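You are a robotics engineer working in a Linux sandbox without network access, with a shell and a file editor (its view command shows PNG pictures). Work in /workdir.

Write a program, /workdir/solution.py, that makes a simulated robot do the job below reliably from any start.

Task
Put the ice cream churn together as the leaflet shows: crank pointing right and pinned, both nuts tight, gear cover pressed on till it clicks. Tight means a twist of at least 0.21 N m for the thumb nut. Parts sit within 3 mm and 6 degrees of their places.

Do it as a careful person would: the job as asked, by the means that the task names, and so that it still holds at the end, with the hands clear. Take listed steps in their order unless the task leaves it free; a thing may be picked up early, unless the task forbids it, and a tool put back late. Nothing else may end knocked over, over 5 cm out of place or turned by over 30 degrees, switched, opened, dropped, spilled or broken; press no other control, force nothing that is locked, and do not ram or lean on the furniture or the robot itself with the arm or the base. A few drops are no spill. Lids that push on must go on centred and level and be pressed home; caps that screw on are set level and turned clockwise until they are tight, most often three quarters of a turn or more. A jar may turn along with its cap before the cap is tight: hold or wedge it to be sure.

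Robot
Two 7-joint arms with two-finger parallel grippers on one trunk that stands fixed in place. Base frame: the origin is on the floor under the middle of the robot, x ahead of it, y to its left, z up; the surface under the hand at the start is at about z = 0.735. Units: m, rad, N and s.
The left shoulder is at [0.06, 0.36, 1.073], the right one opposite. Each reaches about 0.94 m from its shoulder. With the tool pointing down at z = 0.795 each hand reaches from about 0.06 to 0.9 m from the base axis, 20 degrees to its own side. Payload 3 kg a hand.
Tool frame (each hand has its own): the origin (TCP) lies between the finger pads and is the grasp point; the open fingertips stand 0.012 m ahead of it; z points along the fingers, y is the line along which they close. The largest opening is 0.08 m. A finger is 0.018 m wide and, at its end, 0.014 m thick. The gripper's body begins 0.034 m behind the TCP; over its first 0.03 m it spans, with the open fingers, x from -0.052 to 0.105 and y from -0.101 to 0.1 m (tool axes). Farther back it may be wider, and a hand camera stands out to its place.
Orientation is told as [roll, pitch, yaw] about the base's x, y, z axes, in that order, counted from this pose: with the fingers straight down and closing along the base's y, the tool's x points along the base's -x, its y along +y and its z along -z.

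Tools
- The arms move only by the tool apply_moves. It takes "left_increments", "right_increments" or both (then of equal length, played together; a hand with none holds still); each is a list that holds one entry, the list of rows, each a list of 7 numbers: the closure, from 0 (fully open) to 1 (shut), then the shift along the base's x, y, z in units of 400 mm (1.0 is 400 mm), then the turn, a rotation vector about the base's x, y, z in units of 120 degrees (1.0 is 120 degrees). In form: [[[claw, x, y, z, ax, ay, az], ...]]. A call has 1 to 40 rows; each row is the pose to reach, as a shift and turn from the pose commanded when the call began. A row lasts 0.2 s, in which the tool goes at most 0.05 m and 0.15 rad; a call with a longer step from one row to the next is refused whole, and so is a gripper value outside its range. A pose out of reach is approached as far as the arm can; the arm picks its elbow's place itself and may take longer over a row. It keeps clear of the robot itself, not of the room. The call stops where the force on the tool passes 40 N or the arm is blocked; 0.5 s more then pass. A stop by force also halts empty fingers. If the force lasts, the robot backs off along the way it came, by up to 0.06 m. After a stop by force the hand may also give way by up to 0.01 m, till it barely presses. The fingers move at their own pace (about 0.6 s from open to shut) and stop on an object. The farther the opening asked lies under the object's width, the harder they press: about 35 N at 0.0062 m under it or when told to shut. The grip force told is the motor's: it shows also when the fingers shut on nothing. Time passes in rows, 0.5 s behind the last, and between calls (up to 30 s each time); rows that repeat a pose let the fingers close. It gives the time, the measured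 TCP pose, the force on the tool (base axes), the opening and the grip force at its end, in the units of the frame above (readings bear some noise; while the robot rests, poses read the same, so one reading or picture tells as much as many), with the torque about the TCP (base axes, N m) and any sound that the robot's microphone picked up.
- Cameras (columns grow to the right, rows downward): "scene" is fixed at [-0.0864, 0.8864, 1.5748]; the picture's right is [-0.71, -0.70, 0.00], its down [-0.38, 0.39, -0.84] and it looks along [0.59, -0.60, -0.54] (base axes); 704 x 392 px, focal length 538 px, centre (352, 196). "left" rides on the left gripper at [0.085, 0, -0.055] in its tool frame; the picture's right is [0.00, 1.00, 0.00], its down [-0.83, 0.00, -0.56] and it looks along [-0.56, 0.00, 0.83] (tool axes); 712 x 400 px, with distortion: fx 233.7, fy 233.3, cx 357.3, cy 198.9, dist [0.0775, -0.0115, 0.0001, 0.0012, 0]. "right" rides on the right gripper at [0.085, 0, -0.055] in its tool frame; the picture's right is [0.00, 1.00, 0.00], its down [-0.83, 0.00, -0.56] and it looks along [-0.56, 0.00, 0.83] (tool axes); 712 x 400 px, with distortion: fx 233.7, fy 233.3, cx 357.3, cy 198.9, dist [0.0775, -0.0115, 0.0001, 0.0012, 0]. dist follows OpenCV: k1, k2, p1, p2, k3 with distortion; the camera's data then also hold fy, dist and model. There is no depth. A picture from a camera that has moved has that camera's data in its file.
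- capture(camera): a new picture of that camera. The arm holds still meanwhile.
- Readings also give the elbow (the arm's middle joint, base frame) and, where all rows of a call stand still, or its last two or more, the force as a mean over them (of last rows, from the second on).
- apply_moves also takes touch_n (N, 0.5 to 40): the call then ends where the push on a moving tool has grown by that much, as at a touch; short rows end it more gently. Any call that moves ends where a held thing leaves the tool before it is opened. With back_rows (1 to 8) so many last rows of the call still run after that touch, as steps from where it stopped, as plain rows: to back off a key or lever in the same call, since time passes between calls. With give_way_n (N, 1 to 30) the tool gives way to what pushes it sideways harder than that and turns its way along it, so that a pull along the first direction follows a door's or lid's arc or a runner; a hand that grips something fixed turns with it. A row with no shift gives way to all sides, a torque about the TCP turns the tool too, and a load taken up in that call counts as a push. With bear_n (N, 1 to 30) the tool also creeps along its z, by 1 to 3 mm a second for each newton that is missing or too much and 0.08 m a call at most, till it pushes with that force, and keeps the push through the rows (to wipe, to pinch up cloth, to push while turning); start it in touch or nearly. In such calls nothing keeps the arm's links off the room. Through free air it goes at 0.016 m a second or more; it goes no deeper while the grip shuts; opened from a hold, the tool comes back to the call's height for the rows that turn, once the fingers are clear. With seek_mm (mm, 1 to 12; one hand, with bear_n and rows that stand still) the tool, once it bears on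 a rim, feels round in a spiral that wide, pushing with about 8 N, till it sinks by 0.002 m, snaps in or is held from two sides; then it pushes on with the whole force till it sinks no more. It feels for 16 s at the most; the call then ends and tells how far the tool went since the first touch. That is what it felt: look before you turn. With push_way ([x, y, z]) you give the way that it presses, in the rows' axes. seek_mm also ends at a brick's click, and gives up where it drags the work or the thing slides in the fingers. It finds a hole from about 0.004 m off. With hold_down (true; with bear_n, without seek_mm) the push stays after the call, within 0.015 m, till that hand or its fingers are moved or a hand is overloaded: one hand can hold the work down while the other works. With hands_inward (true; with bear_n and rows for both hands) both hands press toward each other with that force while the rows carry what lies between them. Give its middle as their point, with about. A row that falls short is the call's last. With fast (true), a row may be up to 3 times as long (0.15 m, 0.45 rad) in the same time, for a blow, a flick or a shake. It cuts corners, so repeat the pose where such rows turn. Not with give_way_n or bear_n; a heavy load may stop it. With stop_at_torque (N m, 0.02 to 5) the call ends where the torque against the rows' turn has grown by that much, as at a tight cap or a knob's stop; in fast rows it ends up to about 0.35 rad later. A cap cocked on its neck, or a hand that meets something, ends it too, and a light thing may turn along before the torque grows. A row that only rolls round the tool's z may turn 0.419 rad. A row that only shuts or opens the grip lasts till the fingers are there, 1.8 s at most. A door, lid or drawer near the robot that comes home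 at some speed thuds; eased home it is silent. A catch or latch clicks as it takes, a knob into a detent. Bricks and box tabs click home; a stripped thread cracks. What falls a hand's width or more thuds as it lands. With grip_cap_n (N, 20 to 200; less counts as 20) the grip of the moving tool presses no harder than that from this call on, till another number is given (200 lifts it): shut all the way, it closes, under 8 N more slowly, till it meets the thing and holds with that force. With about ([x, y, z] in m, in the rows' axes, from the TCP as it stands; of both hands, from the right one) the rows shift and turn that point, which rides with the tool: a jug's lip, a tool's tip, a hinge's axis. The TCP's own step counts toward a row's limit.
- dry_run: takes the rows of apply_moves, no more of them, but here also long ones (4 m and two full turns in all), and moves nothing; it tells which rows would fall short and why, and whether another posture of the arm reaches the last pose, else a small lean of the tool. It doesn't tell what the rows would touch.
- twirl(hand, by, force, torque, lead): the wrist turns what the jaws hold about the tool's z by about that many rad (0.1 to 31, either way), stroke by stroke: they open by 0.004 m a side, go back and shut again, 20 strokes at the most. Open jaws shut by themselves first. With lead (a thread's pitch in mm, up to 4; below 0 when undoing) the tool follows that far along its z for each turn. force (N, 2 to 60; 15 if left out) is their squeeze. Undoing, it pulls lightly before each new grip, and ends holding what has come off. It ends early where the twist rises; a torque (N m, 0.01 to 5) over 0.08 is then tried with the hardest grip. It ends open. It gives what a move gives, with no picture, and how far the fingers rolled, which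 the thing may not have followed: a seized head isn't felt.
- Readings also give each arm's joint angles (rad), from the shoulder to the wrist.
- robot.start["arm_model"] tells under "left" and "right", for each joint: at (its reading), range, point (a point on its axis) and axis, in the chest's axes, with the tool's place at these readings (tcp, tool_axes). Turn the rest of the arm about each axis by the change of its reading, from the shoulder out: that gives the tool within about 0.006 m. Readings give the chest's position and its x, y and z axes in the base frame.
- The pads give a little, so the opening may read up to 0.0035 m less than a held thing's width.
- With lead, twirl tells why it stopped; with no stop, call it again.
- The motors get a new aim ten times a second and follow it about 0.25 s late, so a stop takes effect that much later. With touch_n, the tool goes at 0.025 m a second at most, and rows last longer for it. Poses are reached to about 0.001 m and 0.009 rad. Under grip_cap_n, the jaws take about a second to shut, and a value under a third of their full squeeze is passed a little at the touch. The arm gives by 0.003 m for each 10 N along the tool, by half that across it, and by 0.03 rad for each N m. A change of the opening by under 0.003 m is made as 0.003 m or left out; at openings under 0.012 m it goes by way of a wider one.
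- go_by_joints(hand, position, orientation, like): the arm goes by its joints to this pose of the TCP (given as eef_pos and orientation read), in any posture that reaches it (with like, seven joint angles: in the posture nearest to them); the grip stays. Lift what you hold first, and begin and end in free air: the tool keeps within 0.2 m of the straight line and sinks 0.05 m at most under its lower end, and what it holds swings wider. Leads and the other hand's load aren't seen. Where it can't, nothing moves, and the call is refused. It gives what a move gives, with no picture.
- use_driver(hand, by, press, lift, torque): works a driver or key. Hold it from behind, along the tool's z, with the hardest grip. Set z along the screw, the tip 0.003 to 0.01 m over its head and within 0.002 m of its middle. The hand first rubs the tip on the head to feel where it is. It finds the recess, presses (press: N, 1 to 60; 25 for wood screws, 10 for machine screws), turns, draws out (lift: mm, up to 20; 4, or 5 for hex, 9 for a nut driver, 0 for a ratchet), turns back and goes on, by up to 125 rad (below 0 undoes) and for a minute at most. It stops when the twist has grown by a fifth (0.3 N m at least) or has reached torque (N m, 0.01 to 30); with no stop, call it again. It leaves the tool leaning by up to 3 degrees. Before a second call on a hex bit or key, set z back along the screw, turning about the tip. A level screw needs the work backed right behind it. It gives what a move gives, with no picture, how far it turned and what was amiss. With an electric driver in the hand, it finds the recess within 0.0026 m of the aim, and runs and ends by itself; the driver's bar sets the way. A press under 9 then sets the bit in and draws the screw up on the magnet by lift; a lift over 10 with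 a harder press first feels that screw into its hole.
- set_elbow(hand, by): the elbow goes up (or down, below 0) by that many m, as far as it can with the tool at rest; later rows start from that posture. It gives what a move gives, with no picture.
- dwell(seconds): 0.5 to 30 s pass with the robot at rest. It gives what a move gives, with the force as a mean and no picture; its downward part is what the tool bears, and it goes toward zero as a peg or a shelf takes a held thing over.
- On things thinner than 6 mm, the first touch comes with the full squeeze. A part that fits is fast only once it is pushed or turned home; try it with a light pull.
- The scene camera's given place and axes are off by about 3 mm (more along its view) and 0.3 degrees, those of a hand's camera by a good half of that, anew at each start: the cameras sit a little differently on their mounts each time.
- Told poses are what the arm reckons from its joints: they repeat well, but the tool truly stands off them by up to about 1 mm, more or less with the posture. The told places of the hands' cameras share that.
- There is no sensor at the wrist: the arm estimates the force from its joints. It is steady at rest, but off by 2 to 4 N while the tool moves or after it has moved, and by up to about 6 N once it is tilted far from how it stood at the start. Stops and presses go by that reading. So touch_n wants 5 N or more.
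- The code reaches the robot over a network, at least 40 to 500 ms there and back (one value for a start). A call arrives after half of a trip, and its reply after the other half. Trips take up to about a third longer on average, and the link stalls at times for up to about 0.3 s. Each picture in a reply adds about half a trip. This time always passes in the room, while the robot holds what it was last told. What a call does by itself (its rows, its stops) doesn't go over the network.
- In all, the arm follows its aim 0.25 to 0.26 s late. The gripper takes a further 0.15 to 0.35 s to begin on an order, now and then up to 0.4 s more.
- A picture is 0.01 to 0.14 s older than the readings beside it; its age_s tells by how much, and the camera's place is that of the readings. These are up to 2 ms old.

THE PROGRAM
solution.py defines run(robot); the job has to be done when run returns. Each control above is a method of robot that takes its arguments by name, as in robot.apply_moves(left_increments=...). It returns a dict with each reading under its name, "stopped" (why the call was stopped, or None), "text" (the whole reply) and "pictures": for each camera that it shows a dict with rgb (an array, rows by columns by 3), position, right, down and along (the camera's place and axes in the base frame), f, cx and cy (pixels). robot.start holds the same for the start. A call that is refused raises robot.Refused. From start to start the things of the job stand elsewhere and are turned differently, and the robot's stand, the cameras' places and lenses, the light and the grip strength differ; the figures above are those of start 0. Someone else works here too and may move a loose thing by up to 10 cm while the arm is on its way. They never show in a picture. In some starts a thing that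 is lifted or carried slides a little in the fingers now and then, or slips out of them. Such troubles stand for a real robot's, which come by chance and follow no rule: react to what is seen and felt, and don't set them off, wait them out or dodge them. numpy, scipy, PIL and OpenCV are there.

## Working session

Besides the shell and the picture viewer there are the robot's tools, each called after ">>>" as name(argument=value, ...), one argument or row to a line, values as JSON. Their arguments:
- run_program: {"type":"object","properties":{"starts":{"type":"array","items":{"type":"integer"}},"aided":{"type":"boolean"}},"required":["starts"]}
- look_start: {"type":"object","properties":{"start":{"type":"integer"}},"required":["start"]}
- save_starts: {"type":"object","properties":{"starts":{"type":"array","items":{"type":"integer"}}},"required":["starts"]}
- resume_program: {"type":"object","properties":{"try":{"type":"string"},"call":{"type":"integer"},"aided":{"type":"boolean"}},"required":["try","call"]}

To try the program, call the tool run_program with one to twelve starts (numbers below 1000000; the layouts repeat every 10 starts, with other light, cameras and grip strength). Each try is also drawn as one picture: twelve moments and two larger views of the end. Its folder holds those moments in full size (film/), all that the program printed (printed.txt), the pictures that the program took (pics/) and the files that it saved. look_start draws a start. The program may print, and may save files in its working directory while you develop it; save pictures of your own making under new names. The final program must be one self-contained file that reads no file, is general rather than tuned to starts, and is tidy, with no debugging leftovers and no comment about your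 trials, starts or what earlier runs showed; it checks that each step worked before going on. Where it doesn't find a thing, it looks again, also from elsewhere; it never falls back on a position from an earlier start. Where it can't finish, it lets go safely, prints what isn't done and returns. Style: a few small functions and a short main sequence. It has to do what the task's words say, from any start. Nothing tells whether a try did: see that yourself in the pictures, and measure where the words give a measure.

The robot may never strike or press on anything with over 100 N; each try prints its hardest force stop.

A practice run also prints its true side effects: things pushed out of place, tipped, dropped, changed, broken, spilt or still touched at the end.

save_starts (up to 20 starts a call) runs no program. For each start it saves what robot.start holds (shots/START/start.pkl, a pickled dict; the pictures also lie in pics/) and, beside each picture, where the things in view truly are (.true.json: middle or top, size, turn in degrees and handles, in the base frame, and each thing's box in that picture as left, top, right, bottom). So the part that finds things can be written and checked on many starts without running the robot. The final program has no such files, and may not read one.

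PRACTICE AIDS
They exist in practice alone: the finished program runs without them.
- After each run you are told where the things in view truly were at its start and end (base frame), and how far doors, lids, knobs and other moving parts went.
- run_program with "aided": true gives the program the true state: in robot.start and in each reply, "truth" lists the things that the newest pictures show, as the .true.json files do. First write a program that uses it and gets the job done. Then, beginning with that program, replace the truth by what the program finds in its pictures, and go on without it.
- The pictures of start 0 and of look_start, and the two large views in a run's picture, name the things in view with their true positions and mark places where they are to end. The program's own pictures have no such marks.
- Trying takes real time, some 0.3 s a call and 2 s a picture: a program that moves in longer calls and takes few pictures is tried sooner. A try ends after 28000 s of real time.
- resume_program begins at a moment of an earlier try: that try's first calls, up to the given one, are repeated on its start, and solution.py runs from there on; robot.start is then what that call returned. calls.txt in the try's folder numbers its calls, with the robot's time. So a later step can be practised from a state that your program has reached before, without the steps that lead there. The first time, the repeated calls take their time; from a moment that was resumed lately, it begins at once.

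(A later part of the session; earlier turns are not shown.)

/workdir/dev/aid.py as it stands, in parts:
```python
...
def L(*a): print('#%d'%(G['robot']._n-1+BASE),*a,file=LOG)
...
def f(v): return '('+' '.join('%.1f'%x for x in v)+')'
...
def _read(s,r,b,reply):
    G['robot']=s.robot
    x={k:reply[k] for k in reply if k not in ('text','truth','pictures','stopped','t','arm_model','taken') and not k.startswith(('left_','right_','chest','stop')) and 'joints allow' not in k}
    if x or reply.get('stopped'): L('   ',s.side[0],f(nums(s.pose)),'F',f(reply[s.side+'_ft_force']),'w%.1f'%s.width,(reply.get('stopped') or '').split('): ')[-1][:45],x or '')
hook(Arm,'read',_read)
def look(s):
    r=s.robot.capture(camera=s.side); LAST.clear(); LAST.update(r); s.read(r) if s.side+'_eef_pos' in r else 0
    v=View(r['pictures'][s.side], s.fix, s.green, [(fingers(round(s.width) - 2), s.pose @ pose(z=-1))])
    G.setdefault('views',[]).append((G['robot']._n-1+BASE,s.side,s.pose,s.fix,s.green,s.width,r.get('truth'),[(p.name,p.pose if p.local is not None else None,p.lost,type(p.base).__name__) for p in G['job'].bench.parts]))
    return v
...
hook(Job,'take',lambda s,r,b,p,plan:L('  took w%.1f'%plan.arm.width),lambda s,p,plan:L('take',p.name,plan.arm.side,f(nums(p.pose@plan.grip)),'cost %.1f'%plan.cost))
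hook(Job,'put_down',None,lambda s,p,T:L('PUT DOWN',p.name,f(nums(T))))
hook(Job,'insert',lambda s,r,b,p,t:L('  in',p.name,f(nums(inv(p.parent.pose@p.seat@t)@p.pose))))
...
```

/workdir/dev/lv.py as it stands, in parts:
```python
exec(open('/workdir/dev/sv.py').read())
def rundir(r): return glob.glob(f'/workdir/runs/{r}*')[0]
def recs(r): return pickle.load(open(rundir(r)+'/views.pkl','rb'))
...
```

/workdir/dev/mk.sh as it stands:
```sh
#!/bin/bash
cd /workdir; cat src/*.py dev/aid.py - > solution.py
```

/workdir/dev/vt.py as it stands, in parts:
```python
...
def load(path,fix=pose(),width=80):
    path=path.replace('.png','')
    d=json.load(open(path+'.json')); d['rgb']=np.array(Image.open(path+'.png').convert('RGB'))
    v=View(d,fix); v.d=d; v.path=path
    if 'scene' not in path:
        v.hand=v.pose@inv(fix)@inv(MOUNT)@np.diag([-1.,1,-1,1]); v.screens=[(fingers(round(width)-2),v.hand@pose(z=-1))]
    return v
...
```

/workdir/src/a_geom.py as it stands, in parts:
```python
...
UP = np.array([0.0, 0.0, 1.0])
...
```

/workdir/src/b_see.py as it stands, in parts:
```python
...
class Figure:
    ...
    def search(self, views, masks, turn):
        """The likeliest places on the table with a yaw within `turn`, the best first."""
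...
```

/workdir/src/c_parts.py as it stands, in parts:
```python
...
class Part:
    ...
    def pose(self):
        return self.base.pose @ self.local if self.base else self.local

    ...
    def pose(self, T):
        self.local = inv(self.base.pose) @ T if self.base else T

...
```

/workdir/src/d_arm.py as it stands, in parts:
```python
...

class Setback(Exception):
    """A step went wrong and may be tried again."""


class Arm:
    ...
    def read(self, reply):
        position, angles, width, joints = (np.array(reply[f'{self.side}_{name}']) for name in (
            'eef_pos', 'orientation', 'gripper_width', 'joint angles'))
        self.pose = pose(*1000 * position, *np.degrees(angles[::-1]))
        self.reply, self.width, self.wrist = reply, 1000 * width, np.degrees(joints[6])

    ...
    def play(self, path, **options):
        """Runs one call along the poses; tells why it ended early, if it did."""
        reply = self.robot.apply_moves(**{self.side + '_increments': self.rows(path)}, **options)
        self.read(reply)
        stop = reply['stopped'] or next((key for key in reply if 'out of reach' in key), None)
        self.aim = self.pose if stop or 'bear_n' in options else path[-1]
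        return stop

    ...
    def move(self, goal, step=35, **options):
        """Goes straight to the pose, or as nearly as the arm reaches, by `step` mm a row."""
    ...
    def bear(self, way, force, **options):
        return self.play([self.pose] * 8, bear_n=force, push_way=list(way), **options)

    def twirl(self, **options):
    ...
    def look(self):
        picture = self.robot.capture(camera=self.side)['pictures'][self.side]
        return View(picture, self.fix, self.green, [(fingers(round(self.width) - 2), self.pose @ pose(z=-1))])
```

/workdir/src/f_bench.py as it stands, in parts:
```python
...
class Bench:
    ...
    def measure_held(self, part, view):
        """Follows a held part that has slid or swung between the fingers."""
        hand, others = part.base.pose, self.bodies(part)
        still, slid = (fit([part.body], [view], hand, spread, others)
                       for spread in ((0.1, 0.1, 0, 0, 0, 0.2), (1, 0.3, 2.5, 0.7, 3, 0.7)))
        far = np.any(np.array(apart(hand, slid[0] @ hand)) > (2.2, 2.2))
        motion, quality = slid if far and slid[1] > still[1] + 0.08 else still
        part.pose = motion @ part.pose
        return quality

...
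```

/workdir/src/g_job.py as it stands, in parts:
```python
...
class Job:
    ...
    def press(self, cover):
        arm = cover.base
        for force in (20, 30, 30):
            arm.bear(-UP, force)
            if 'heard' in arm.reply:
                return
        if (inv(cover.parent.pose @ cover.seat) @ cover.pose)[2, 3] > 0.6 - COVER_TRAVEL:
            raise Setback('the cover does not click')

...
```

```bash
cd /workdir && cat > /tmp/a.py <<'EOF'
import pickle,numpy as np
np.set_printoptions(precision=1,suppress=True)
R=pickle.load(open('runs/023_start4/views.pkl','rb'))
for r in R:
    if r[0]>=237 and r[1]=='right': print(r[0],r[1],r[2][:3,3],round(r[5],1))
EOF
python3 /tmp/a.py
```

```text
237 right [726.3  80.  927.3] 23.2
239 right [ 620.4 -256.2  935.1] 60.8
242 right [ 619.2 -256.4  795.5] 60.8
250 right [725.4  78.9 939.7] 44.8
256 right [723.4  77.9 917.9] 50.4
280 right [623.1 -65.4 922. ] 29.6
283 right [622.8 -66.3 802.8] 29.6
296 right [598.3 -61.6 988.4] 79.6
298 right [ 787.6 -201.7  988.7] 79.6
308 right [ 697.8 -381.   988. ] 79.6
310 right [ 766.1  -16.7 1008.3] 79.6
312 right [ 557.7 -221.   987.9] 79.6
314 right [623.1 -66.  922.3] 30.4
317 right [622.7 -66.7 802.1] 30.4
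330 right [ 600.1  -61.  1000.1] 79.6
332 right [ 789.9 -201.  1000.1] 79.6
342 right [ 699.5 -380.7 1000.6] 79.6
344 right [ 768.8  -15.9 1021.5] 79.6
346 right [ 561.6 -219.3  999.5] 79.6
348 right [625.8 -64.4 935.1] 30.0
351 right [626.1 -64.9 814. ] 30.0
359 right [630.1  80.  944.4] 13.6
364 right [629.5  79.5 927.3] 19.6
```

```bash
cd /workdir && cat > solution.py <<'EOF'
import numpy as np
def run(robot):
    def p(tag,r): print(tag,np.round(np.array(r['right_eef_pos'])*1000,1),r['right_ft_force'],r['right_gripper_width'],r['stopped'],r.get('heard'))
    p('start',robot.start)
    r=robot.apply_moves(right_increments=[[[1,0,0,0,0,0,0]]*8],bear_n=20,push_way=[0,0,-1]); p('bear',r); print(r['text'][:900])
    r=robot.dwell(seconds=1); p('dwell',r)
    r=robot.apply_moves(right_increments=[[[1,0,0,0,0,0,0]]*2]); p('null',r)
    for i in range(6):
        r=robot.apply_moves(right_increments=[[[1,0,0,2/400,0,0,0]]*2]); p('up2',r)
    r=robot.apply_moves(right_increments=[[[0.35,0,0,0,0,0,0]]]); p('open',r)
    r=robot.apply_moves(right_increments=[[[0.35,0,0,15/400,0,0,0],[0.35,0,0,30/400,0,0,0]]]); p('up30',r)
EOF
```

```text
(no output)
```

>>> resume_program(
  try="023_start4",
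  call=252,
)

```text
start 4: the program ran to its end; ended at 902 s after 11 calls; force stops 0; side effects: none; picture: runs/024_start4/film.png
truly, at the start (base frame, m): churn tub middle [0.759, 0.11, 0.809], turned -93.0 degrees; cream can middle [0.874, 0.291, 0.784], turned -111.0 degrees; churn dasher middle [0.864, 0.406, 0.799], turned -97.0 degrees; can lid middle [0.723, 0.325, 0.746], turned -97.0 degrees; freezer pack middle [0.745, 0.451, 0.79], turned -94.0 degrees; freezer pack middle [0.641, 0.463, 0.79], turned -65.0 degrees; gear frame middle [0.86, -0.161, 0.745], turned -103.0 degrees; drive gear middle [0.706, -0.281, 0.748], turned -108.0 degrees; churn crank middle [0.621, -0.136, 0.747], turned -88.0 degrees; crank pin middle [0.625, -0.065, 0.753], turned -90.0 degrees; thumb nut middle [0.603, 0.309, 0.744], turned -89.0 degrees; thumb nut middle [0.602, 0.237, 0.744], turned -81.0 degrees; gear cover middle [0.62, -0.256, 0.747], turned -70.0 degrees
truly, at the end (base frame, m): churn tub middle [0.726, 0.08, 0.809], turned -90.0 degrees; cream can middle [0.727, 0.08, 0.798], turned -119.0 degrees; churn dasher middle [0.727, 0.08, 0.817], turned -90.0 degrees; can lid middle [0.728, 0.08, 0.851], turned 169.0 degrees; freezer pack middle [0.676, 0.081, 0.804], turned 89.0 degrees; freezer pack middle [0.776, 0.081, 0.804], turned -91.0 degrees; gear frame middle [0.696, 0.08, 0.873], turned -90.0 degrees; drive gear middle [0.727, 0.08, 0.884], turned -90.0 degrees; churn crank middle [0.621, -0.136, 0.747], turned -88.0 degrees; crank pin middle [0.625, -0.065, 0.753], turned -90.0 degrees; thumb nut middle [0.725, -0.017, 0.88], turned -134.0 degrees; thumb nut middle [0.727, 0.177, 0.88], turned -95.0 degrees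; gear cover middle [0.727, 0.08, 0.892], turned -49.0 degrees; leaflet middle [1.093, 0.127, 0.868], turned -88.0 degrees
start [724.2  78.5 903.5] [-1.3, 0.7, 0.8] 0.0448 stopped in row 20 (right hand): the force on the tool changed by as much as was asked; the commanded pose now lies on the row's line, as far along as the tool got None
bear [725.5  79.1 899.9] [-1.3, -0.3, 19.5] 0.0448 None snap
t: 886.7
left_eef_pos: [0.4694, 0.3998, 1.06]
left_orientation: [-0.002, 0.002, 0.0]
left_ft_force: [-1.5, 2.4, -0.7]
left_mean force: [-1.51, 2.36, -0.6]
left_torque: [-0.36, -0.01, -0.08]
left_gripper_width: 0.0428
left_grasp_force: 0.0
left_joint angles: [0.086, -0.405, -0.173, 2.517, -0.077, 1.028, -0.035]
left_elbow: [0.012, 0.378, 1.395]
right_eef_pos: [0.7255, 0.0791, 0.8999]
right_orientation: [0.0, -0.185, 0.529]
right_ft_force: [-1.3, -0.3, 19.5]
right_mean force: [-0.47, 0.33, 15.66]
right_torque: [-0.05, 0.01, 0.05]
right_gripper_width: 0.0448
right_grasp_force: 43.9
right_joint angles: [0.497, 0.904, 0.131, 1.187, -0.145, 0.874, 0.124]
right_elbow: [0.3171, -0.208, 1.2039]
right joints allow a turn about the tool's z of: [2.269, -4.014]
chest position: [-0.0005, -0.0002, 1.073]
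chest axes: [[1.0, 0.0, 0.0004], [0.0, 1.0, 0.0001], [-0.0004, -0.0001, 1.0]]
heard: snap
dwell [725.6  79.1 899.9] [-1.4, -0.4, 19.3] 0.0448 None None
null [725.6  79.1 899.9] [-3.0, -1.4, 20.2] 0.0448 None None
up2 [725.6  79.1 899.9] [-0.3, 0.4, 16.0] 0.0448 None None
up2 [725.6  79.1 899.9] [-0.1, 0.7, 13.3] 0.0448 None None
up2 [725.6  79.1 899.9] [0.9, 1.3, 10.5] 0.0448 None None
up2 [725.6  79.1 899.9] [2.0, 2.1, 7.5] 0.0448 None None
up2 [725.6  79.1 899.9] [3.0, 2.9, 4.7] 0.0448 None None
up2 [725.6  79.1 899.9] [4.1, 3.7, 1.7] 0.0448 None None
open [725.6  79.1 899.9] [-2.1, 0.7, 2.6] 0.0516 None None
up30 [723.8  77.3 929.2] [-1.4, -0.7, -1.0] 0.0516 None None
```

```bash
cd /workdir && cat > dev/ed.py <<'EOF'
def sub(path,a,b):
    path='/workdir/'+path
    s=open(path).read(); assert s.count(a)==1,(path,a,s.count(a)); open(path,'w').write(s.replace(a,b))
EOF
python3 - <<'EOF'
exec(open('/workdir/dev/ed.py').read())
sub('src/d_arm.py','''        self.aim = self.pose if stop or 'bear_n' in options else path[-1]
''','''        self.aim = self.pose if stop else path[-1]
''')
sub('src/d_arm.py','''        return self.play([self.pose] * 8, bear_n=force, push_way=list(way), **options)
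''','''        """Pushes that way and eases off again; tells whether a click was heard."""
        stop = self.play([self.aim] * 8, bear_n=force, push_way=list(way), **options)
        heard, pushed = 'heard' in self.reply, self.pose
        if not stop:
            self.aim = pose(*way * force * GIVE) @ pushed
            self.move(pose(*2 * way) @ pushed, 4)
        return heard
''')
sub('src/d_arm.py','''class Setback(''','''GIVE = 0.65  # how far the arm's aim lies beyond the tool, for each N that it pushes with


class Setback(''')
sub('src/d_arm.py','''        picture = self.robot.capture(camera=self.side)['pictures'][self.side]
''','''        """A picture, taken in free air: there the arm's aim is where it stands."""
        picture, self.aim = self.robot.capture(camera=self.side)['pictures'][self.side], self.pose
''')
sub('src/g_job.py','''            arm.bear(-UP, force)
            if 'heard' in arm.reply:
                return
''','''            if arm.bear(-UP, force):
                return
''')
sub('src/f_bench.py','(0.1, 0.1, 0, 0, 0, 0.2)','(0.5, 0.2, 0.4, 0, 0.3, 0.3)')
sub('dev/aid.py',"s.read(r) if s.side+'_eef_pos' in r else 0","d=s.pose[:3,3]-s.aim[:3,3]; s.aim=s.pose; L('  OFFSET',f(d)) if np.linalg.norm(d)>2 else 0")
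sub('dev/aid.py',".split('): ')[-1][:45]",".split('): ')[-1].replace('the force on the tool changed by as much as was asked','TOUCH;').split(';')[0][:45]")
EOF
cat > dev/sum.py <<'EOF'
# summary of runs: python3 dev/sum.py RUNPREFIX
import sys,glob,re
for d in sorted(glob.glob('/workdir/runs/'+sys.argv[1]+'*')):
    print('##',d.split('/')[-1])
    try: lines=open(d+'/log.txt').read().split('\n')
    except Exception: continue
    for l in lines:
        bad=any(k in l for k in ('RECOVER','CHECK','PUT DOWN','OFFSET','LOST','limit','left the','reach','blocked','heard')) and 'snap' not in l
        m=re.search(r'q(\d\.\d+)',l)
        if m and float(m.group(1))<0.4: bad=True
        m=re.search(r'true-est \(([^)]*)\) yaw (\S+) tilt (\d+)/(\d+)',l)
        if m and (max(abs(float(x)) for x in m.group(1).split())>float(sys.argv[2] if len(sys.argv)>2 else 2.6) or abs(int(m.group(3))-int(m.group(4)))>2) and not ('crank' in l and 'tilt 4' in l): bad=True
        m=re.search(r'held \w+ q\S+ d \(([^)]*)\)',l)
        if m and max(abs(float(x)) for x in m.group(1).split())>1.8: bad=True
        if bad: print(l[:150].replace('<run_path>.Setback: ',''))
    print('   bears:',sum('BEAR 8' in l for l in lines),'hovers:',sum(' held ' in l for l in lines),'last',[l for l in lines if '=====' in l][-1])
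EOF
bash dev/mk.sh </dev/null
```

```text
(no output)
```

>>> run_program(
  starts=[0,1,2,3,5],
  aided=true,
)

```text
start 0: the program ran to its end; ended at 1220 s after 449 calls; force stops 0; side effects: none; picture: runs/025_start0/film.png
truly, at the start (base frame, m): churn tub middle [0.758, 0.097, 0.809], turned -91.0 degrees; cream can middle [0.848, 0.311, 0.784], turned -89.0 degrees; churn dasher middle [0.842, 0.416, 0.799], turned -92.0 degrees; can lid middle [0.733, 0.288, 0.746], turned -98.0 degrees; freezer pack middle [0.764, 0.411, 0.79], turned -91.0 degrees; freezer pack middle [0.691, 0.479, 0.79], turned -79.0 degrees; gear frame middle [0.888, -0.18, 0.745], turned -83.0 degrees; drive gear middle [0.749, -0.131, 0.748], turned -114.0 degrees; churn crank middle [0.679, -0.13, 0.747], turned -90.0 degrees; crank pin middle [0.625, -0.065, 0.753], turned -90.0 degrees; thumb nut middle [0.584, 0.264, 0.744], turned -58.0 degrees; thumb nut middle [0.608, 0.167, 0.744], turned -79.0 degrees; gear cover middle [0.714, -0.258, 0.747], turned -123.0 degrees
truly, at the end (base frame, m): churn tub middle [0.723, 0.089, 0.809], turned -86.0 degrees; cream can middle [0.724, 0.089, 0.798], turned -95.0 degrees; churn dasher middle [0.724, 0.089, 0.817], turned -85.0 degrees; can lid middle [0.724, 0.089, 0.851], turned -65.0 degrees; freezer pack middle [0.672, 0.086, 0.804], turned 94.0 degrees; freezer pack middle [0.771, 0.094, 0.804], turned -87.0 degrees; gear frame middle [0.692, 0.087, 0.873], turned -86.0 degrees; drive gear middle [0.725, 0.089, 0.884], turned -176.0 degrees; churn crank middle [0.624, 0.047, 0.873], turned -86.0 degrees; crank pin middle [0.627, 0.081, 0.88], turned -155.0 degrees; thumb nut middle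 [0.73, -0.008, 0.88], turned -88.0 degrees; gear cover middle [0.723, 0.089, 0.892], turned -100.0 degrees
pack: the pack does not go in
gear: the gear is not where it was

start 1: the program ran to its end; ended at 691 s after 378 calls; force stops 0; side effects: none; picture: runs/025_start1/film.png
truly, at the start (base frame, m): churn tub middle [0.803, 0.095, 0.809], turned -94.0 degrees; cream can middle [0.873, 0.312, 0.784], turned -98.0 degrees; churn dasher middle [0.848, 0.432, 0.799], turned -117.0 degrees; can lid middle [0.719, 0.303, 0.746], turned -73.0 degrees; freezer pack middle [0.723, 0.439, 0.79], turned -95.0 degrees; freezer pack middle [0.605, 0.427, 0.79], turned -92.0 degrees; gear frame middle [0.873, -0.204, 0.745], turned -87.0 degrees; drive gear middle [0.719, -0.26, 0.748], turned -81.0 degrees; churn crank middle [0.719, -0.149, 0.747], turned -70.0 degrees; crank pin middle [0.625, -0.065, 0.753], turned -90.0 degrees; thumb nut middle [0.62, 0.324, 0.744], turned -102.0 degrees; thumb nut middle [0.588, 0.141, 0.744], turned -73.0 degrees; gear cover middle [0.652, -0.286, 0.747], turned -57.0 degrees
truly, at the end (base frame, m): churn tub middle [0.726, 0.081, 0.809], turned -92.0 degrees; cream can middle [0.727, 0.081, 0.798], turned -127.0 degrees; churn dasher middle [0.81, 0.299, 0.76], turned 170.0 degrees; can lid middle [0.625, 0.226, 0.746], turned -144.0 degrees; freezer pack middle [0.741, 0.526, 0.79], turned -88.0 degrees; freezer pack middle [0.605, 0.427, 0.79], turned -92.0 degrees; gear frame middle [0.873, -0.204, 0.745], turned -87.0 degrees; drive gear middle [0.719, -0.26, 0.748], turned -81.0 degrees; churn crank middle [0.719, -0.149, 0.747], turned -70.0 degrees; crank pin middle [0.625, -0.065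, 0.753], turned -90.0 degrees; thumb nut middle [0.62, 0.324, 0.744], turned -102.0 degrees; thumb nut middle [0.588, 0.141, 0.744], turned -73.0 degrees; gear cover middle [0.652, -0.286, 0.747], turned -57.0 degrees
dasher: stopped in row 6 (left hand): the held thing left the tool; the commanded pose is now the measured one
dasher: something has been moved
dasher: something has been moved
dasher: no way to take the dasher
dasher: no way to take the dasher
dasher: no way to take the dasher
dasher: stopped in row 5 (left hand): the held thing left the tool; the commanded pose is now the measured one
Not done: dasher, lid, pack, pack, frame, nut, nut, gear, cover, crank, pin

start 2: the program ran to its end; ended at 952 s after 337 calls; force stops 0; side effects: none; picture: runs/025_start2/film.png
truly, at the start (base frame, m): churn tub middle [0.826, 0.109, 0.809], turned -95.0 degrees; cream can middle [0.848, 0.301, 0.784], turned -90.0 degrees; churn dasher middle [0.842, 0.451, 0.799], turned -92.0 degrees; can lid middle [0.745, 0.285, 0.746], turned -90.0 degrees; freezer pack middle [0.762, 0.405, 0.79], turned -92.0 degrees; freezer pack middle [0.68, 0.405, 0.79], turned -91.0 degrees; gear frame middle [0.872, -0.189, 0.745], turned -72.0 degrees; drive gear middle [0.716, -0.272, 0.748], turned -94.0 degrees; churn crank middle [0.677, -0.15, 0.747], turned -107.0 degrees; crank pin middle [0.625, -0.065, 0.753], turned -90.0 degrees; thumb nut middle [0.589, 0.329, 0.744], turned -111.0 degrees; thumb nut middle [0.642, 0.127, 0.744], turned -63.0 degrees; gear cover middle [0.641, -0.278, 0.747], turned -60.0 degrees
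truly, at the end (base frame, m): churn tub middle [0.725, 0.082, 0.809], turned -90.0 degrees; cream can middle [0.725, 0.082, 0.798], turned -135.0 degrees; churn dasher middle [0.726, 0.082, 0.817], turned -90.0 degrees; can lid middle [0.726, 0.082, 0.851], turned -23.0 degrees; freezer pack middle [0.676, 0.082, 0.804], turned 89.0 degrees; freezer pack middle [0.776, 0.082, 0.804], turned -91.0 degrees; gear frame middle [0.694, 0.082, 0.873], turned -90.0 degrees; drive gear middle [0.726, 0.083, 0.884], turned -90.0 degrees; churn crank middle [0.623, 0.048, 0.873], turned -91.0 degrees; crank pin middle [0.63, 0.083, 0.88], turned -135.0 degrees; thumb nut middle [0.724, -0.015, 0.88], turned -159.0 degrees; thumb nut middle [0.726, 0.179, 0.88], turned 74.0 degrees; gear cover middle [0.726, 0.082, 0.892], turned -32.0 degrees

start 3: the program ran to its end; ended at 1640 s after 897 calls; force stops 0; side effects: churn pin on the floor; picture: runs/025_start3/film.png
truly, at the start (base frame, m): churn tub middle [0.811, 0.107, 0.809], turned -87.0 degrees; cream can middle [0.849, 0.307, 0.784], turned -103.0 degrees; churn dasher middle [0.838, 0.414, 0.799], turned -94.0 degrees; can lid middle [0.733, 0.304, 0.746], turned -111.0 degrees; freezer pack middle [0.752, 0.45, 0.79], turned -101.0 degrees; freezer pack middle [0.608, 0.426, 0.79], turned -87.0 degrees; gear frame middle [0.894, -0.142, 0.745], turned -85.0 degrees; drive gear middle [0.707, -0.264, 0.748], turned -77.0 degrees; churn crank middle [0.723, -0.138, 0.747], turned -108.0 degrees; crank pin middle [0.625, -0.065, 0.753], turned -90.0 degrees; thumb nut middle [0.574, 0.191, 0.744], turned -96.0 degrees; thumb nut middle [0.68, 0.179, 0.744], turned -118.0 degrees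; gear cover middle [0.6, -0.22, 0.747], turned -59.0 degrees
truly, at the end (base frame, m): churn tub middle [0.726, 0.078, 0.809], turned -93.0 degrees; cream can middle [0.727, 0.078, 0.798], turned -125.0 degrees; churn dasher middle [0.726, 0.078, 0.817], turned -99.0 degrees; can lid middle [0.726, 0.078, 0.851], turned -85.0 degrees; freezer pack middle [0.676, 0.081, 0.804], turned 86.0 degrees; freezer pack middle [0.777, 0.074, 0.804], turned -94.0 degrees; gear frame middle [0.695, 0.079, 0.873], turned -93.0 degrees; drive gear middle [0.707, -0.264, 0.748], turned -77.0 degrees; churn crank middle [0.743, -0.136, 0.747], turned -90.0 degrees; crank pin middle [0.541, 0.028, 0.008], turned -81.0 degrees; thumb nut middle [0.592, 0.183, 0.749], turned -111.0 degrees; thumb nut middle [0.732, 0.175, 0.88], turned -160.0 degrees; gear cover middle [0.6, -0.22, 0.747], turned -59.0 degrees
tub: stopped in row 4 (left hand): the held thing left the tool; the commanded pose is now the measured one
pack: stopped in row 5 (left hand): the held thing left the tool; the commanded pose is now the measured one
frame: the frame does not go in
frame: the frame does not go in
frame: the frame does not go in
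nut: stopped in row 4 (left hand): the held thing left the tool; the commanded pose is now the measured one
solution.py:1166: UserWarning: Gimbal lock detected. Setting third angle to zero since it is not possible to uniquely determine all angles.
  if after: after(s,r,b,*a,**k)
solution.py:721: UserWarning: Gimbal lock detected. Setting third angle to zero since it is not possible to uniquely determine all angles.
  for cost, i in sorted((arm.strain(T @ grip), i) for i, T in enumerate(places)):
nut: no way to take the nut
nut: something has been moved
nut: stopped in row 5 (right hand): the held thing left the tool; the commanded pose is now the measured one
nut: no way to take the nut
nut: no way to take the nut
nut: left hand out of reach, approached as far as the arm can
Not done: nut, gear, cover, crank, pin

start 5: the program ran to its end; ended at 1186 s after 382 calls; force stops 0; side effects: none; picture: runs/025_start5/film.png
truly, at the start (base frame, m): churn tub middle [0.776, 0.085, 0.809], turned -92.0 degrees; cream can middle [0.859, 0.271, 0.784], turned -111.0 degrees; churn dasher middle [0.967, 0.362, 0.799], turned -79.0 degrees; can lid middle [0.73, 0.304, 0.746], turned -69.0 degrees; freezer pack middle [0.768, 0.451, 0.79], turned -91.0 degrees; freezer pack middle [0.685, 0.481, 0.79], turned -75.0 degrees; gear frame middle [0.839, -0.173, 0.745], turned -86.0 degrees; drive gear middle [0.716, -0.247, 0.748], turned -98.0 degrees; churn crank middle [0.633, -0.142, 0.747], turned -75.0 degrees; crank pin middle [0.625, -0.065, 0.753], turned -90.0 degrees; thumb nut middle [0.63, 0.305, 0.744], turned -71.0 degrees; thumb nut middle [0.633, 0.139, 0.744], turned -112.0 degrees; gear cover middle [0.611, -0.279, 0.747],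 turned -124.0 degrees
truly, at the end (base frame, m): churn tub middle [0.725, 0.084, 0.809], turned -86.0 degrees; cream can middle [0.725, 0.084, 0.798], turned -143.0 degrees; churn dasher middle [0.724, 0.085, 0.817], turned -85.0 degrees; can lid middle [0.724, 0.084, 0.851], turned -40.0 degrees; freezer pack middle [0.674, 0.081, 0.804], turned 95.0 degrees; freezer pack middle [0.776, 0.088, 0.804], turned -86.0 degrees; gear frame middle [0.694, 0.082, 0.873], turned -86.0 degrees; drive gear middle [0.724, -0.056, 0.748], turned -94.0 degrees; churn crank middle [0.712, -0.06, 0.747], turned -162.0 degrees; crank pin middle [0.64, -0.152, 0.743], turned -101.0 degrees; thumb nut middle [0.732, -0.012, 0.88], turned -100.0 degrees; thumb nut middle [0.717, 0.181, 0.88], turned -115.0 degrees; gear cover middle [0.611, -0.279, 0.747], turned -124.0 degrees
lid: stopped in row 5 (left hand): the held thing left the tool; the commanded pose is now the measured one
gear: the gear is not where it was
gear: stopped in row 7 (right hand): the held thing left the tool; the commanded pose is now the measured one
gear: stopped in row 6 (right hand): the held thing left the tool; the commanded pose is now the measured one
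gear: something has been moved
gear: the pin is not where it was
gear: the pin is not where it was
gear: the pin is not where it was
Not done: gear, cover, crank, pin
```

```bash
cd /workdir; for s in 0 1 2 5; do python3 dev/sum.py 025_start$s; done
```

```text
## 025_start0
#10   OFFSET (-0.5 1.9 -0.6)
#112   held pack q0.58 d (-0.5 0.2 0.1 -0.2 -0.3 0.0) true-est (-0.1 -0.2 -2.8) yaw 0 tilt 0/0
#128   OFFSET (-0.5 0.3 2.2)
#128   held pack q0.59 d (-0.2 -0.0 -0.2 -0.2 0.1 -0.0) true-est (0.1 -0.4 -2.7) yaw -0 tilt 0/0
#152   held pack q0.61 d (-0.4 -0.1 -5.4 -2.8 -2.1 0.5) true-est (0.2 -0.3 0.0) yaw -0 tilt 2/2
#160   OFFSET (-1.6 0.8 -1.4)
#160   held pack q0.62 d (-0.1 -0.3 -4.6 -3.3 1.0 0.0) true-est (0.4 -0.2 0.1) yaw -0 tilt 2/1
#166 RECOVER the pack does not go in
#166 PUT DOWN pack (700.5 481.7 735.0 10.7 0.0 0.0)
#170   held pack q0.64 d (-0.2 -0.1 -3.6 -0.9 -1.9 0.1) true-est (-0.3 -0.8 -0.3) yaw 0 tilt 1/2
#188   held pack q0.64 d (-0.4 0.0 2.8 -0.0 -0.0 0.4) true-est (0.4 -1.1 -2.6) yaw 0 tilt 0/1
#196   held pack q0.61 d (0.1 -0.4 -0.2 -0.1 -0.2 0.0) true-est (-0.5 -0.0 -3.0) yaw 0 tilt 0/0
#212   held pack q0.61 d (-0.2 -0.0 -0.3 -0.1 0.1 -0.0) true-est (0.3 -0.9 -3.1) yaw 0 tilt 1/0
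#262   meas frame q0.47 d (0.0 -0.6 0.0 0.2) true-est (-1.7 0.2 -0.3) yaw 0 tilt 4/0
#273 PUT DOWN nut (575.0 175.0 735.0 60.0 0.0 0.0)
#346 RECOVER the gear is not where it was
#379   held cover q0.52 d (0.9 -0.1 -1.3 0.0 2.9 -0.3) true-est (-1.1 0.4 1.2) yaw 0 tilt 0/3
#386   OFFSET (-0.9 -0.9 -3.2)
#386   meas cover q0.34 d (-1.0 -0.8 0.0 -0.0) true-est (-0.5 0.2 -1.3) yaw 0 tilt 0/0
#400   held crank q0.54 d (-1.9 -0.3 -0.2 0.5 -4.7 0.1) true-est (-1.1 2.4 -0.5) yaw 0 tilt 6/4
#407   OFFSET (-4.6 -0.5 -0.2)
#414   OFFSET (-5.4 -0.6 -0.2)
#421   OFFSET (-3.4 -0.9 0.5)
#428   OFFSET (-2.1 -1.1 0.8)
#442   held pin q0.77 d (-0.6 -0.3 -7.1 0.0 0.1 -0.2) true-est (-0.9 -0.4 1.6) yaw 0 tilt 1/0
#447   meas pin q0.38 d (-0.1 -0.5 0.0 0.0) true-est (-0.2 0.1 -0.5) yaw 0 tilt 0/0
   bears: 17 hovers: 28 last #428 ===== pin t=1055 cpu 70
## 025_start1
#62     l (849.7 431.7 1019.5 -26.9 -8.2 -0.2) F (0.8 -0.6 0.9) w0.0 the held thing left the tool {'heard': 'thud'}
#62 RECOVER stopped in row 6 (left hand): the held thing left the tool; the commanded pose is now the measured one
#84 PUT DOWN pack (750.0 525.0 735.0 -0.0 0.0 0.0)
#92 CHECK lost ['dasher']
#92 RECOVER something has been moved
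#112 PUT DOWN lid (625.0 225.0 735.0 45.0 0.0 0.0)
#120 CHECK lost ['dasher']
#120 RECOVER something has been moved
#140 PUT DOWN pack (750.0 525.0 735.0 0.0 0.0 0.0)
#158 PUT DOWN pack (750.0 525.0 735.0 0.0 0.0 0.0)
#176 PUT DOWN pack (750.0 525.0 735.0 0.0 0.0 0.0)
#194 PUT DOWN pack (750.0 525.0 735.0 -0.0 0.0 0.0)
#202 RECOVER no way to take the dasher
#212 PUT DOWN pack (750.0 525.0 735.0 0.0 0.0 0.0)
#230 PUT DOWN pack (750.0 525.0 735.0 -0.0 0.0 0.0)
#248 PUT DOWN pack (750.0 525.0 735.0 -0.0 0.0 0.0)
#266 PUT DOWN pack (750.0 525.0 735.0 -0.0 0.0 0.0)
#274 RECOVER no way to take the dasher
#284 PUT DOWN pack (750.0 525.0 735.0 0.0 0.0 0.0)
#302 PUT DOWN pack (750.0 525.0 735.0 -0.0 0.0 0.0)
#320 PUT DOWN pack (750.0 525.0 735.0 0.0 0.0 0.0)
#338 PUT DOWN pack (750.0 525.0 735.0 0.0 0.0 0.0)
#346 RECOVER no way to take the dasher
#356 PUT DOWN pack (750.0 525.0 735.0 0.0 0.0 0.0)
#374     l (750.5 525.9 866.4 15.1 0.2 0.0) F (1.1 0.1 -1.0) w0.0 the held thing left the tool 
#374 RECOVER stopped in row 5 (left hand): the held thing left the tool; the commanded pose is now the measured one
   bears: 0 hovers: 20 last #51 ===== dasher t=134 cpu 37
## 025_start2
#20 PUT DOWN nut (575.0 200.0 735.0 60.0 0.0 0.0)
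#44   OFFSET (-0.5 2.0 0.2)
#99 PUT DOWN pack (775.0 525.0 735.0 -0.0 0.0 0.0)
#287   held cover q0.37 d (0.1 0.1 -0.1 -0.0 0.3 -0.0) true-est (0.9 0.9 1.1) yaw 0 tilt 0/1
#296   meas cover q0.34 d (-0.5 -0.1 0.0 -0.0) true-est (1.2 1.2 -1.3) yaw 0 tilt 0/0
#315   meas crank q0.33 d (-0.7 -1.0 0.0 0.1) true-est (-0.9 3.5 -3.0) yaw -1 tilt 4/0
#329   churn q0.37 d (-0.7 0.7 0.0 0.4)
   bears: 1 hovers: 14 last #315 ===== pin t=816 cpu 66
## 025_start5
#20 PUT DOWN nut (575.0 200.0 735.0 -135.0 0.0 0.0)
#101     l (728.5 303.6 784.0 -50.7 0.0 0.4) F (1.0 -1.1 0.3) w0.0 the held thing left the tool 
#101 RECOVER stopped in row 5 (left hand): the held thing left the tool; the commanded pose is now the measured one
#126   held lid q0.68 d (0.5 0.1 -3.6 0.0 0.0 -0.3) true-est (0.3 -0.2 0.7) yaw 0 tilt 0/0
#177   meas frame q0.84 d (-0.2 -0.3 0.0 0.0) true-est (-2.7 -1.0 -0.3) yaw -0 tilt 0/0
#267 RECOVER the gear is not where it was
#279     r (719.9 -28.9 929.6 30.1 -7.5 -0.2) F (-1.2 1.8 1.1) w0.0 the held thing left the tool {'heard': 'thud'}
#279 RECOVER stopped in row 7 (right hand): the held thing left the tool; the commanded pose is now the measured one
#300 PUT DOWN crank (775.0 -175.0 735.0 0.0 0.0 0.0)
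#301     r (651.0 -127.1 917.6 105.6 -0.1 0.2) F (-0.7 1.7 -0.8) w0.0 the held thing left the tool {'heard': 'thud'}
#301 RECOVER stopped in row 6 (right hand): the held thing left the tool; the commanded pose is now the measured one
#322 PUT DOWN pin (575.0 -150.0 735.0 -75.0 0.0 0.0)
#326   held pin q0.77 d (-0.2 0.2 -0.7 -0.0 -2.2 -0.0) true-est (-2.3 -1.1 1.5) yaw 0 tilt 0/2
#330 CHECK lost ['pin']
#330 RECOVER something has been moved
#344   OFFSET (2.3 -0.7 0.8)
#344   meas pin q0.50 d (0.9 -1.8 0.0 -0.0) true-est (15.3 -7.5 -10.0) yaw 0 tilt 90/0
#347   meas pin q0.32 d (0.3 -1.0 0.0 -0.0) true-est (15.8 -6.6 -10.0) yaw 0 tilt 90/0
#347 RECOVER the pin is not where it was
#360   meas pin q0.48 d (-0.3 0.8 0.0 0.0) true-est (14.7 -8.8 -10.0) yaw 0 tilt 90/0
#363   meas pin q0.35 d (-0.1 -0.2 0.0 0.0) true-est (14.6 -8.9 -10.0) yaw 0 tilt 90/0
#363 RECOVER the pin is not where it was
#376   meas pin q0.50 d (-1.2 -0.7 0.0 -0.0) true-est (15.6 -7.8 -10.0) yaw 0 tilt 90/0
#379   meas pin q0.35 d (-0.2 -0.1 0.0 -0.0) true-est (15.7 -7.6 -10.0) yaw 0 tilt 90/0
#379 RECOVER the pin is not where it was
   bears: 2 hovers: 16 last #261 ===== gear t=892 cpu 56
```

```bash
cd /workdir && python3 dev/sum.py 025_start3 | cut -c1-125 | grep -v OFFSET | awk 'NR<=12 || /RECOVER|PUT|left the|CHECK/' | head -70; cat > dev/tr.py <<'EOF'
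# truth history of runs: prints changes of tilt / large moves of loose things
import pickle,sys,glob,numpy as np
for d in sorted(glob.glob('/workdir/runs/'+sys.argv[1]+'*')):
    R=pickle.load(open(d+'/views.pkl','rb')); seen=set(); print('##',d.split('/')[-1])
    for r in R:
        for t in r[6] or []:
            k=(t['name'],t['tilt']//10,tuple(np.round(np.array(t['centre'])*50)))
            if t['tilt']>12 and t['centre'][2]<0.81 and k not in seen: seen.add(k); print(r[0],t['name'],np.round(np.array(t['centre'])*1000,1),'yaw',t['yaw'],'tilt',t['tilt'])
EOF
python3 dev/tr.py 025
```

```text
## 025_start3
#20 PUT DOWN nut (600.0 275.0 735.0 75.0 0.0 0.0)
#22     l (606.8 265.4 917.4 -42.7 -8.4 0.4) F (0.8 -0.8 3.4) w0.0 the held thing left the tool {'heard': 'thud'}
#22 RECOVER stopped in row 4 (left hand): the held thing left the tool; the commanded pose is now the measured one
#88   held dasher q0.39 d (-1.5 -0.1 -0.5 -0.3 0.6 -0.0) true-est (2.6 0.2 -1.0) yaw -6 tilt 0/1
#94   meas dasher q0.37 d (0.3 0.0 0.0 -0.0) true-est (1.6 0.3 1.0) yaw -6 tilt 0/0
#143     l (761.9 446.6 865.3 -10.9 0.3 -0.2) F (1.9 -1.7 0.7) w0.0 the held thing left the tool 
#143 RECOVER stopped in row 5 (left hand): the held thing left the tool; the commanded pose is now the measured one
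#181   meas frame q0.66 d (1.0 3.8 0.0 0.1) true-est (-2.6 -3.4 -0.3) yaw 0 tilt 0/0
#192   held frame q0.36 d (0.9 -0.1 -0.1 0.5 -0.2 -0.0) true-est (-1.7 0.4 0.7) yaw 0 tilt 0/0
#199   held frame q0.37 d (0.0 -0.2 -0.6 0.1 -0.2 -0.0) true-est (-1.5 -0.1 0.7) yaw -1 tilt 0/0
#206   held frame q0.39 d (-0.0 -0.2 -0.5 0.0 -0.1 0.0) true-est (-1.4 -0.5 1.7) yaw 0 tilt 0/0
#246 RECOVER the frame does not go in
#246 PUT DOWN frame (925.8 -137.1 735.0 4.9 0.0 0.0)
#322 RECOVER the frame does not go in
#322 PUT DOWN frame (925.3 -136.9 735.0 4.6 0.0 0.0)
#398 RECOVER the frame does not go in
#398 PUT DOWN frame (926.2 -136.9 735.0 4.5 0.0 0.0)
#498     l (573.1 190.9 849.9 -23.1 -0.1 -0.2) F (0.3 -0.9 1.5) w0.0 the held thing left the tool 
#498 RECOVER stopped in row 4 (left hand): the held thing left the tool; the commanded pose is now the measured one
#518 PUT DOWN pin (575.0 25.0 735.0 -90.0 0.0 0.0)
#536 PUT DOWN pin (575.0 25.0 735.0 -90.0 0.0 0.0)
#554 PUT DOWN pin (575.0 25.0 735.0 -90.0 0.0 0.0)
#572 PUT DOWN pin (575.0 25.0 735.0 -90.0 0.0 0.0)
#580 RECOVER no way to take the nut
#590 PUT DOWN pin (575.0 25.0 735.0 -90.0 0.0 0.0)
#608 PUT DOWN pin (575.0 25.0 735.0 -90.0 0.0 0.0)
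#616 CHECK lost ['pin']
#616 RECOVER something has been moved
#650 PUT DOWN crank (775.0 -100.0 735.0 -0.0 0.0 0.0)
#668 PUT DOWN crank (775.0 -100.0 735.0 -0.0 0.0 0.0)
#686 PUT DOWN crank (775.0 -100.0 735.0 0.0 0.0 0.0)
#687     r (766.9 -127.5 885.3 89.2 0.1 0.2) F (1.7 1.1 0.0) w0.0 the held thing left the tool 
#687 RECOVER stopped in row 5 (right hand): the held thing left the tool; the commanded pose is now the measured one
#722 PUT DOWN crank (775.0 -100.0 735.0 0.0 0.0 0.0)
#740 PUT DOWN crank (775.0 -100.0 735.0 0.0 0.0 0.0)
#758 PUT DOWN crank (775.0 -100.0 735.0 0.0 0.0 0.0)
#776 PUT DOWN crank (775.0 -100.0 735.0 0.0 0.0 0.0)
#784 RECOVER no way to take the nut
#818 PUT DOWN crank (775.0 -100.0 735.0 0.0 0.0 0.0)
#836 PUT DOWN crank (775.0 -100.0 735.0 0.0 0.0 0.0)
#854 PUT DOWN crank (775.0 -100.0 735.0 0.0 0.0 0.0)
#872 PUT DOWN crank (775.0 -100.0 735.0 -0.0 0.0 0.0)
#880 RECOVER no way to take the nut
#895 RECOVER left hand out of reach, approached as far as the arm can
## 025_start0
## 025_start1
66 churn dasher [765. 308. 765.] yaw -10.0 tilt 90
116 churn dasher [810. 299. 760.] yaw 170.0 tilt 90
## 025_start2
## 025_start3
502 thumb nut [592. 183. 749.] yaw -111.0 tilt 90
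616 crank pin [485.  15.  41.] yaw -82.0 tilt 95
620 crank pin [541.  28.   8.] yaw -81.0 tilt 90
## 025_start5
306 churn crank [712. -60. 747.] yaw -162.0 tilt 180
330 crank pin [ 640. -152.  743.] yaw -101.0 tilt 90
```

```bash
cd /workdir && awk '/^#(10[0-9]|11[0-9]|12[0-9]|13[0-9]|14[0-9]|15[0-9]|16[0-6]) /' runs/025_start0/log.txt | cut -c1-120; echo; awk '/^#(39[0-9]|4[0-4][0-9]) /' runs/025_start0/log.txt | cut -c1-120 | grep -v churn
```

```text
#100   took w22.4
#104   held pack q0.50 d (0.2 0.0 0.1 -0.2 -0.7 0.0) true-est (0.0 -0.3 -2.6) yaw -1 tilt 1/1
#104   churn q0.68 d (-0.2 0.2 0.0 -0.0)
#107     l (784.8 96.0 857.7 4.8 0.9 0.3) F (-0.7 -1.2 -3.4) w22.2 TOUCH 
#109   BEAR 8 moved (0.0 -0.4 0.0)
#112   held pack q0.58 d (-0.5 0.2 0.1 -0.2 -0.3 0.0) true-est (-0.1 -0.2 -2.8) yaw 0 tilt 0/0
#112   churn q0.69 d (0.1 0.1 0.0 -0.0)
#115     l (785.3 96.2 857.9 4.9 1.2 0.2) F (-1.8 0.3 -1.6) w22.2 TOUCH 
#117   BEAR 8 moved (-1.0 0.0 -0.1)
#120   held pack q0.60 d (-0.2 0.1 0.2 -0.2 0.0 -0.0) true-est (0.4 -0.8 -2.5) yaw 0 tilt 1/0
#120   churn q0.69 d (-0.0 -0.1 0.0 0.0)
#123     l (786.5 96.5 857.7 5.9 0.9 0.2) F (-2.4 0.3 0.0) w22.2 TOUCH 
#125   BEAR 8 moved (-0.4 -0.4 0.0)
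#128   OFFSET (-0.5 0.3 2.2)
#128   held pack q0.59 d (-0.2 -0.0 -0.2 -0.2 0.1 -0.0) true-est (0.1 -0.4 -2.7) yaw -0 tilt 0/0
#128   churn q0.69 d (-0.1 -0.2 0.0 -0.0)
#131     l (784.1 95.6 858.0 4.2 1.3 0.4) F (-2.8 1.0 -0.3) w22.2 TOUCH 
#133   BEAR 8 moved (0.2 0.1 -0.1)
#136   held pack q0.60 d (-0.1 -0.1 0.2 -0.1 -0.0 0.0) true-est (-0.4 -0.4 -2.5) yaw 0 tilt 0/0
#136   churn q0.69 d (0.1 0.1 0.0 -0.0)
#139     l (785.9 97.2 857.7 4.7 1.2 0.4) F (-1.6 0.2 -1.5) w22.2 TOUCH 
#141   BEAR 8 moved (-0.9 -0.1 0.1)
#144   held pack q0.61 d (0.4 0.0 0.3 0.0 -0.3 -0.0) true-est (0.4 -0.7 -1.8) yaw 0 tilt 0/0
#144   churn q0.70 d (0.0 0.0 0.0 0.0)
#147     l (785.6 94.6 857.8 6.5 1.5 0.3) F (-1.0 -0.6 -1.3) w22.2 TOUCH 
#149   BEAR 8 moved (-0.7 -0.1 -0.2)
#152   held pack q0.61 d (-0.4 -0.1 -5.4 -2.8 -2.1 0.5) true-est (0.2 -0.3 0.0) yaw -0 tilt 2/2
#152   churn q0.70 d (0.0 0.0 0.0 -0.0)
#155     l (788.4 95.9 866.6 10.0 3.5 -0.2) F (-4.5 -0.1 -2.6) w22.0 TOUCH 
#157   BEAR 8 moved (-0.1 -0.1 -0.4)
#160   OFFSET (-1.6 0.8 -1.4)
#160   held pack q0.62 d (-0.1 -0.3 -4.6 -3.3 1.0 0.0) true-est (0.4 -0.2 0.1) yaw -0 tilt 2/1
#160   churn q0.71 d (-0.3 0.2 0.0 0.1)
#163     l (783.8 96.3 869.0 10.0 2.8 0.1) F (-1.0 -1.4 -1.9) w21.8 TOUCH 
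#165   BEAR 8 moved (-0.3 -0.2 0.0)
#166 RECOVER <run_path>.Setback: the pack does not go in
#166 PUT DOWN pack (700.5 481.7 735.0 10.7 0.0 0.0)

#392   meas crank q0.78 d (-0.1 -0.3 0.0 -0.1) true-est (-2.3 1.1 -0.4) yaw 0 tilt 0/0
#396   took w9.5
#400   held crank q0.54 d (-1.9 -0.3 -0.2 0.5 -4.7 0.1) true-est (-1.1 2.4 -0.5) yaw 0 tilt 6/4
#402     r (611.6 53.4 879.5 94.0 4.8 0.0) F (-0.2 -0.9 -0.7) w9.5 TOUCH 
#404   BEAR 8 moved (7.0 0.6 0.1)
#407   OFFSET (-4.6 -0.5 -0.2)
#407   held crank q0.55 d (-0.1 0.1 0.2 -0.2 0.0 -0.0) true-est (-1.0 1.9 -1.1) yaw 0 tilt 1/0
#409     r (611.0 54.3 878.9 94.0 4.8 0.1) F (-1.5 -2.1 -1.8) w9.5 TOUCH 
#411   BEAR 8 moved (7.1 -0.6 1.5)
#414   OFFSET (-5.4 -0.6 -0.2)
#414   held crank q0.54 d (0.3 -0.1 0.2 0.0 -0.0 0.0) true-est (-1.4 2.5 -1.2) yaw -0 tilt 1/1
#416     r (609.5 55.4 878.8 94.0 4.6 -0.1) F (-0.6 -1.7 -3.9) w9.5 TOUCH 
#418   BEAR 8 moved (1.5 -1.6 1.6)
#421   OFFSET (-3.4 -0.9 0.5)
#421   held crank q0.56 d (0.3 -0.1 0.1 0.1 -0.0 -0.0) true-est (-0.6 2.3 -1.5) yaw 0 tilt 1/0
#423     r (645.8 55.7 879.5 94.1 4.8 -0.1) F (-0.9 -1.3 -3.8) w9.5 TOUCH 
#425   BEAR 8 moved (0.1 -0.3 0.7)
#425   in crank (-2.4 -1.0 1.0 0.1 -0.2 -0.1)
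#428   OFFSET (-2.1 -1.1 0.8)
#428   meas crank q0.48 d (-0.5 -0.5 0.0 0.2) true-est (-1.3 3.0 -3.0) yaw -0 tilt 4/0
#428 ===== pin t=1055 cpu 70
#428 take pin right (625.7 -65.9 774.6 93.5 -16.0 -0.0) cost 1.6
#431   meas pin q0.63 d (-0.9 0.2 0.0 -0.0) true-est (-1.5 0.4 -0.0) yaw 0 tilt 0/0
#434   meas pin q0.60 d (0.4 0.2 0.0 -0.0) true-est (-1.3 0.8 -0.0) yaw 0 tilt 0/0
#438   took w13.6
#442   held pin q0.77 d (-0.6 -0.3 -7.1 0.0 0.1 -0.2) true-est (-0.9 -0.4 1.6) yaw 0 tilt 1/0
#444   in pin (-0.4 -0.5 -1.7 0.2 0.1 -0.2)
#447   meas pin q0.38 d (-0.1 -0.5 0.0 0.0) true-est (-0.2 0.1 -0.5) yaw 0 tilt 0/0
```

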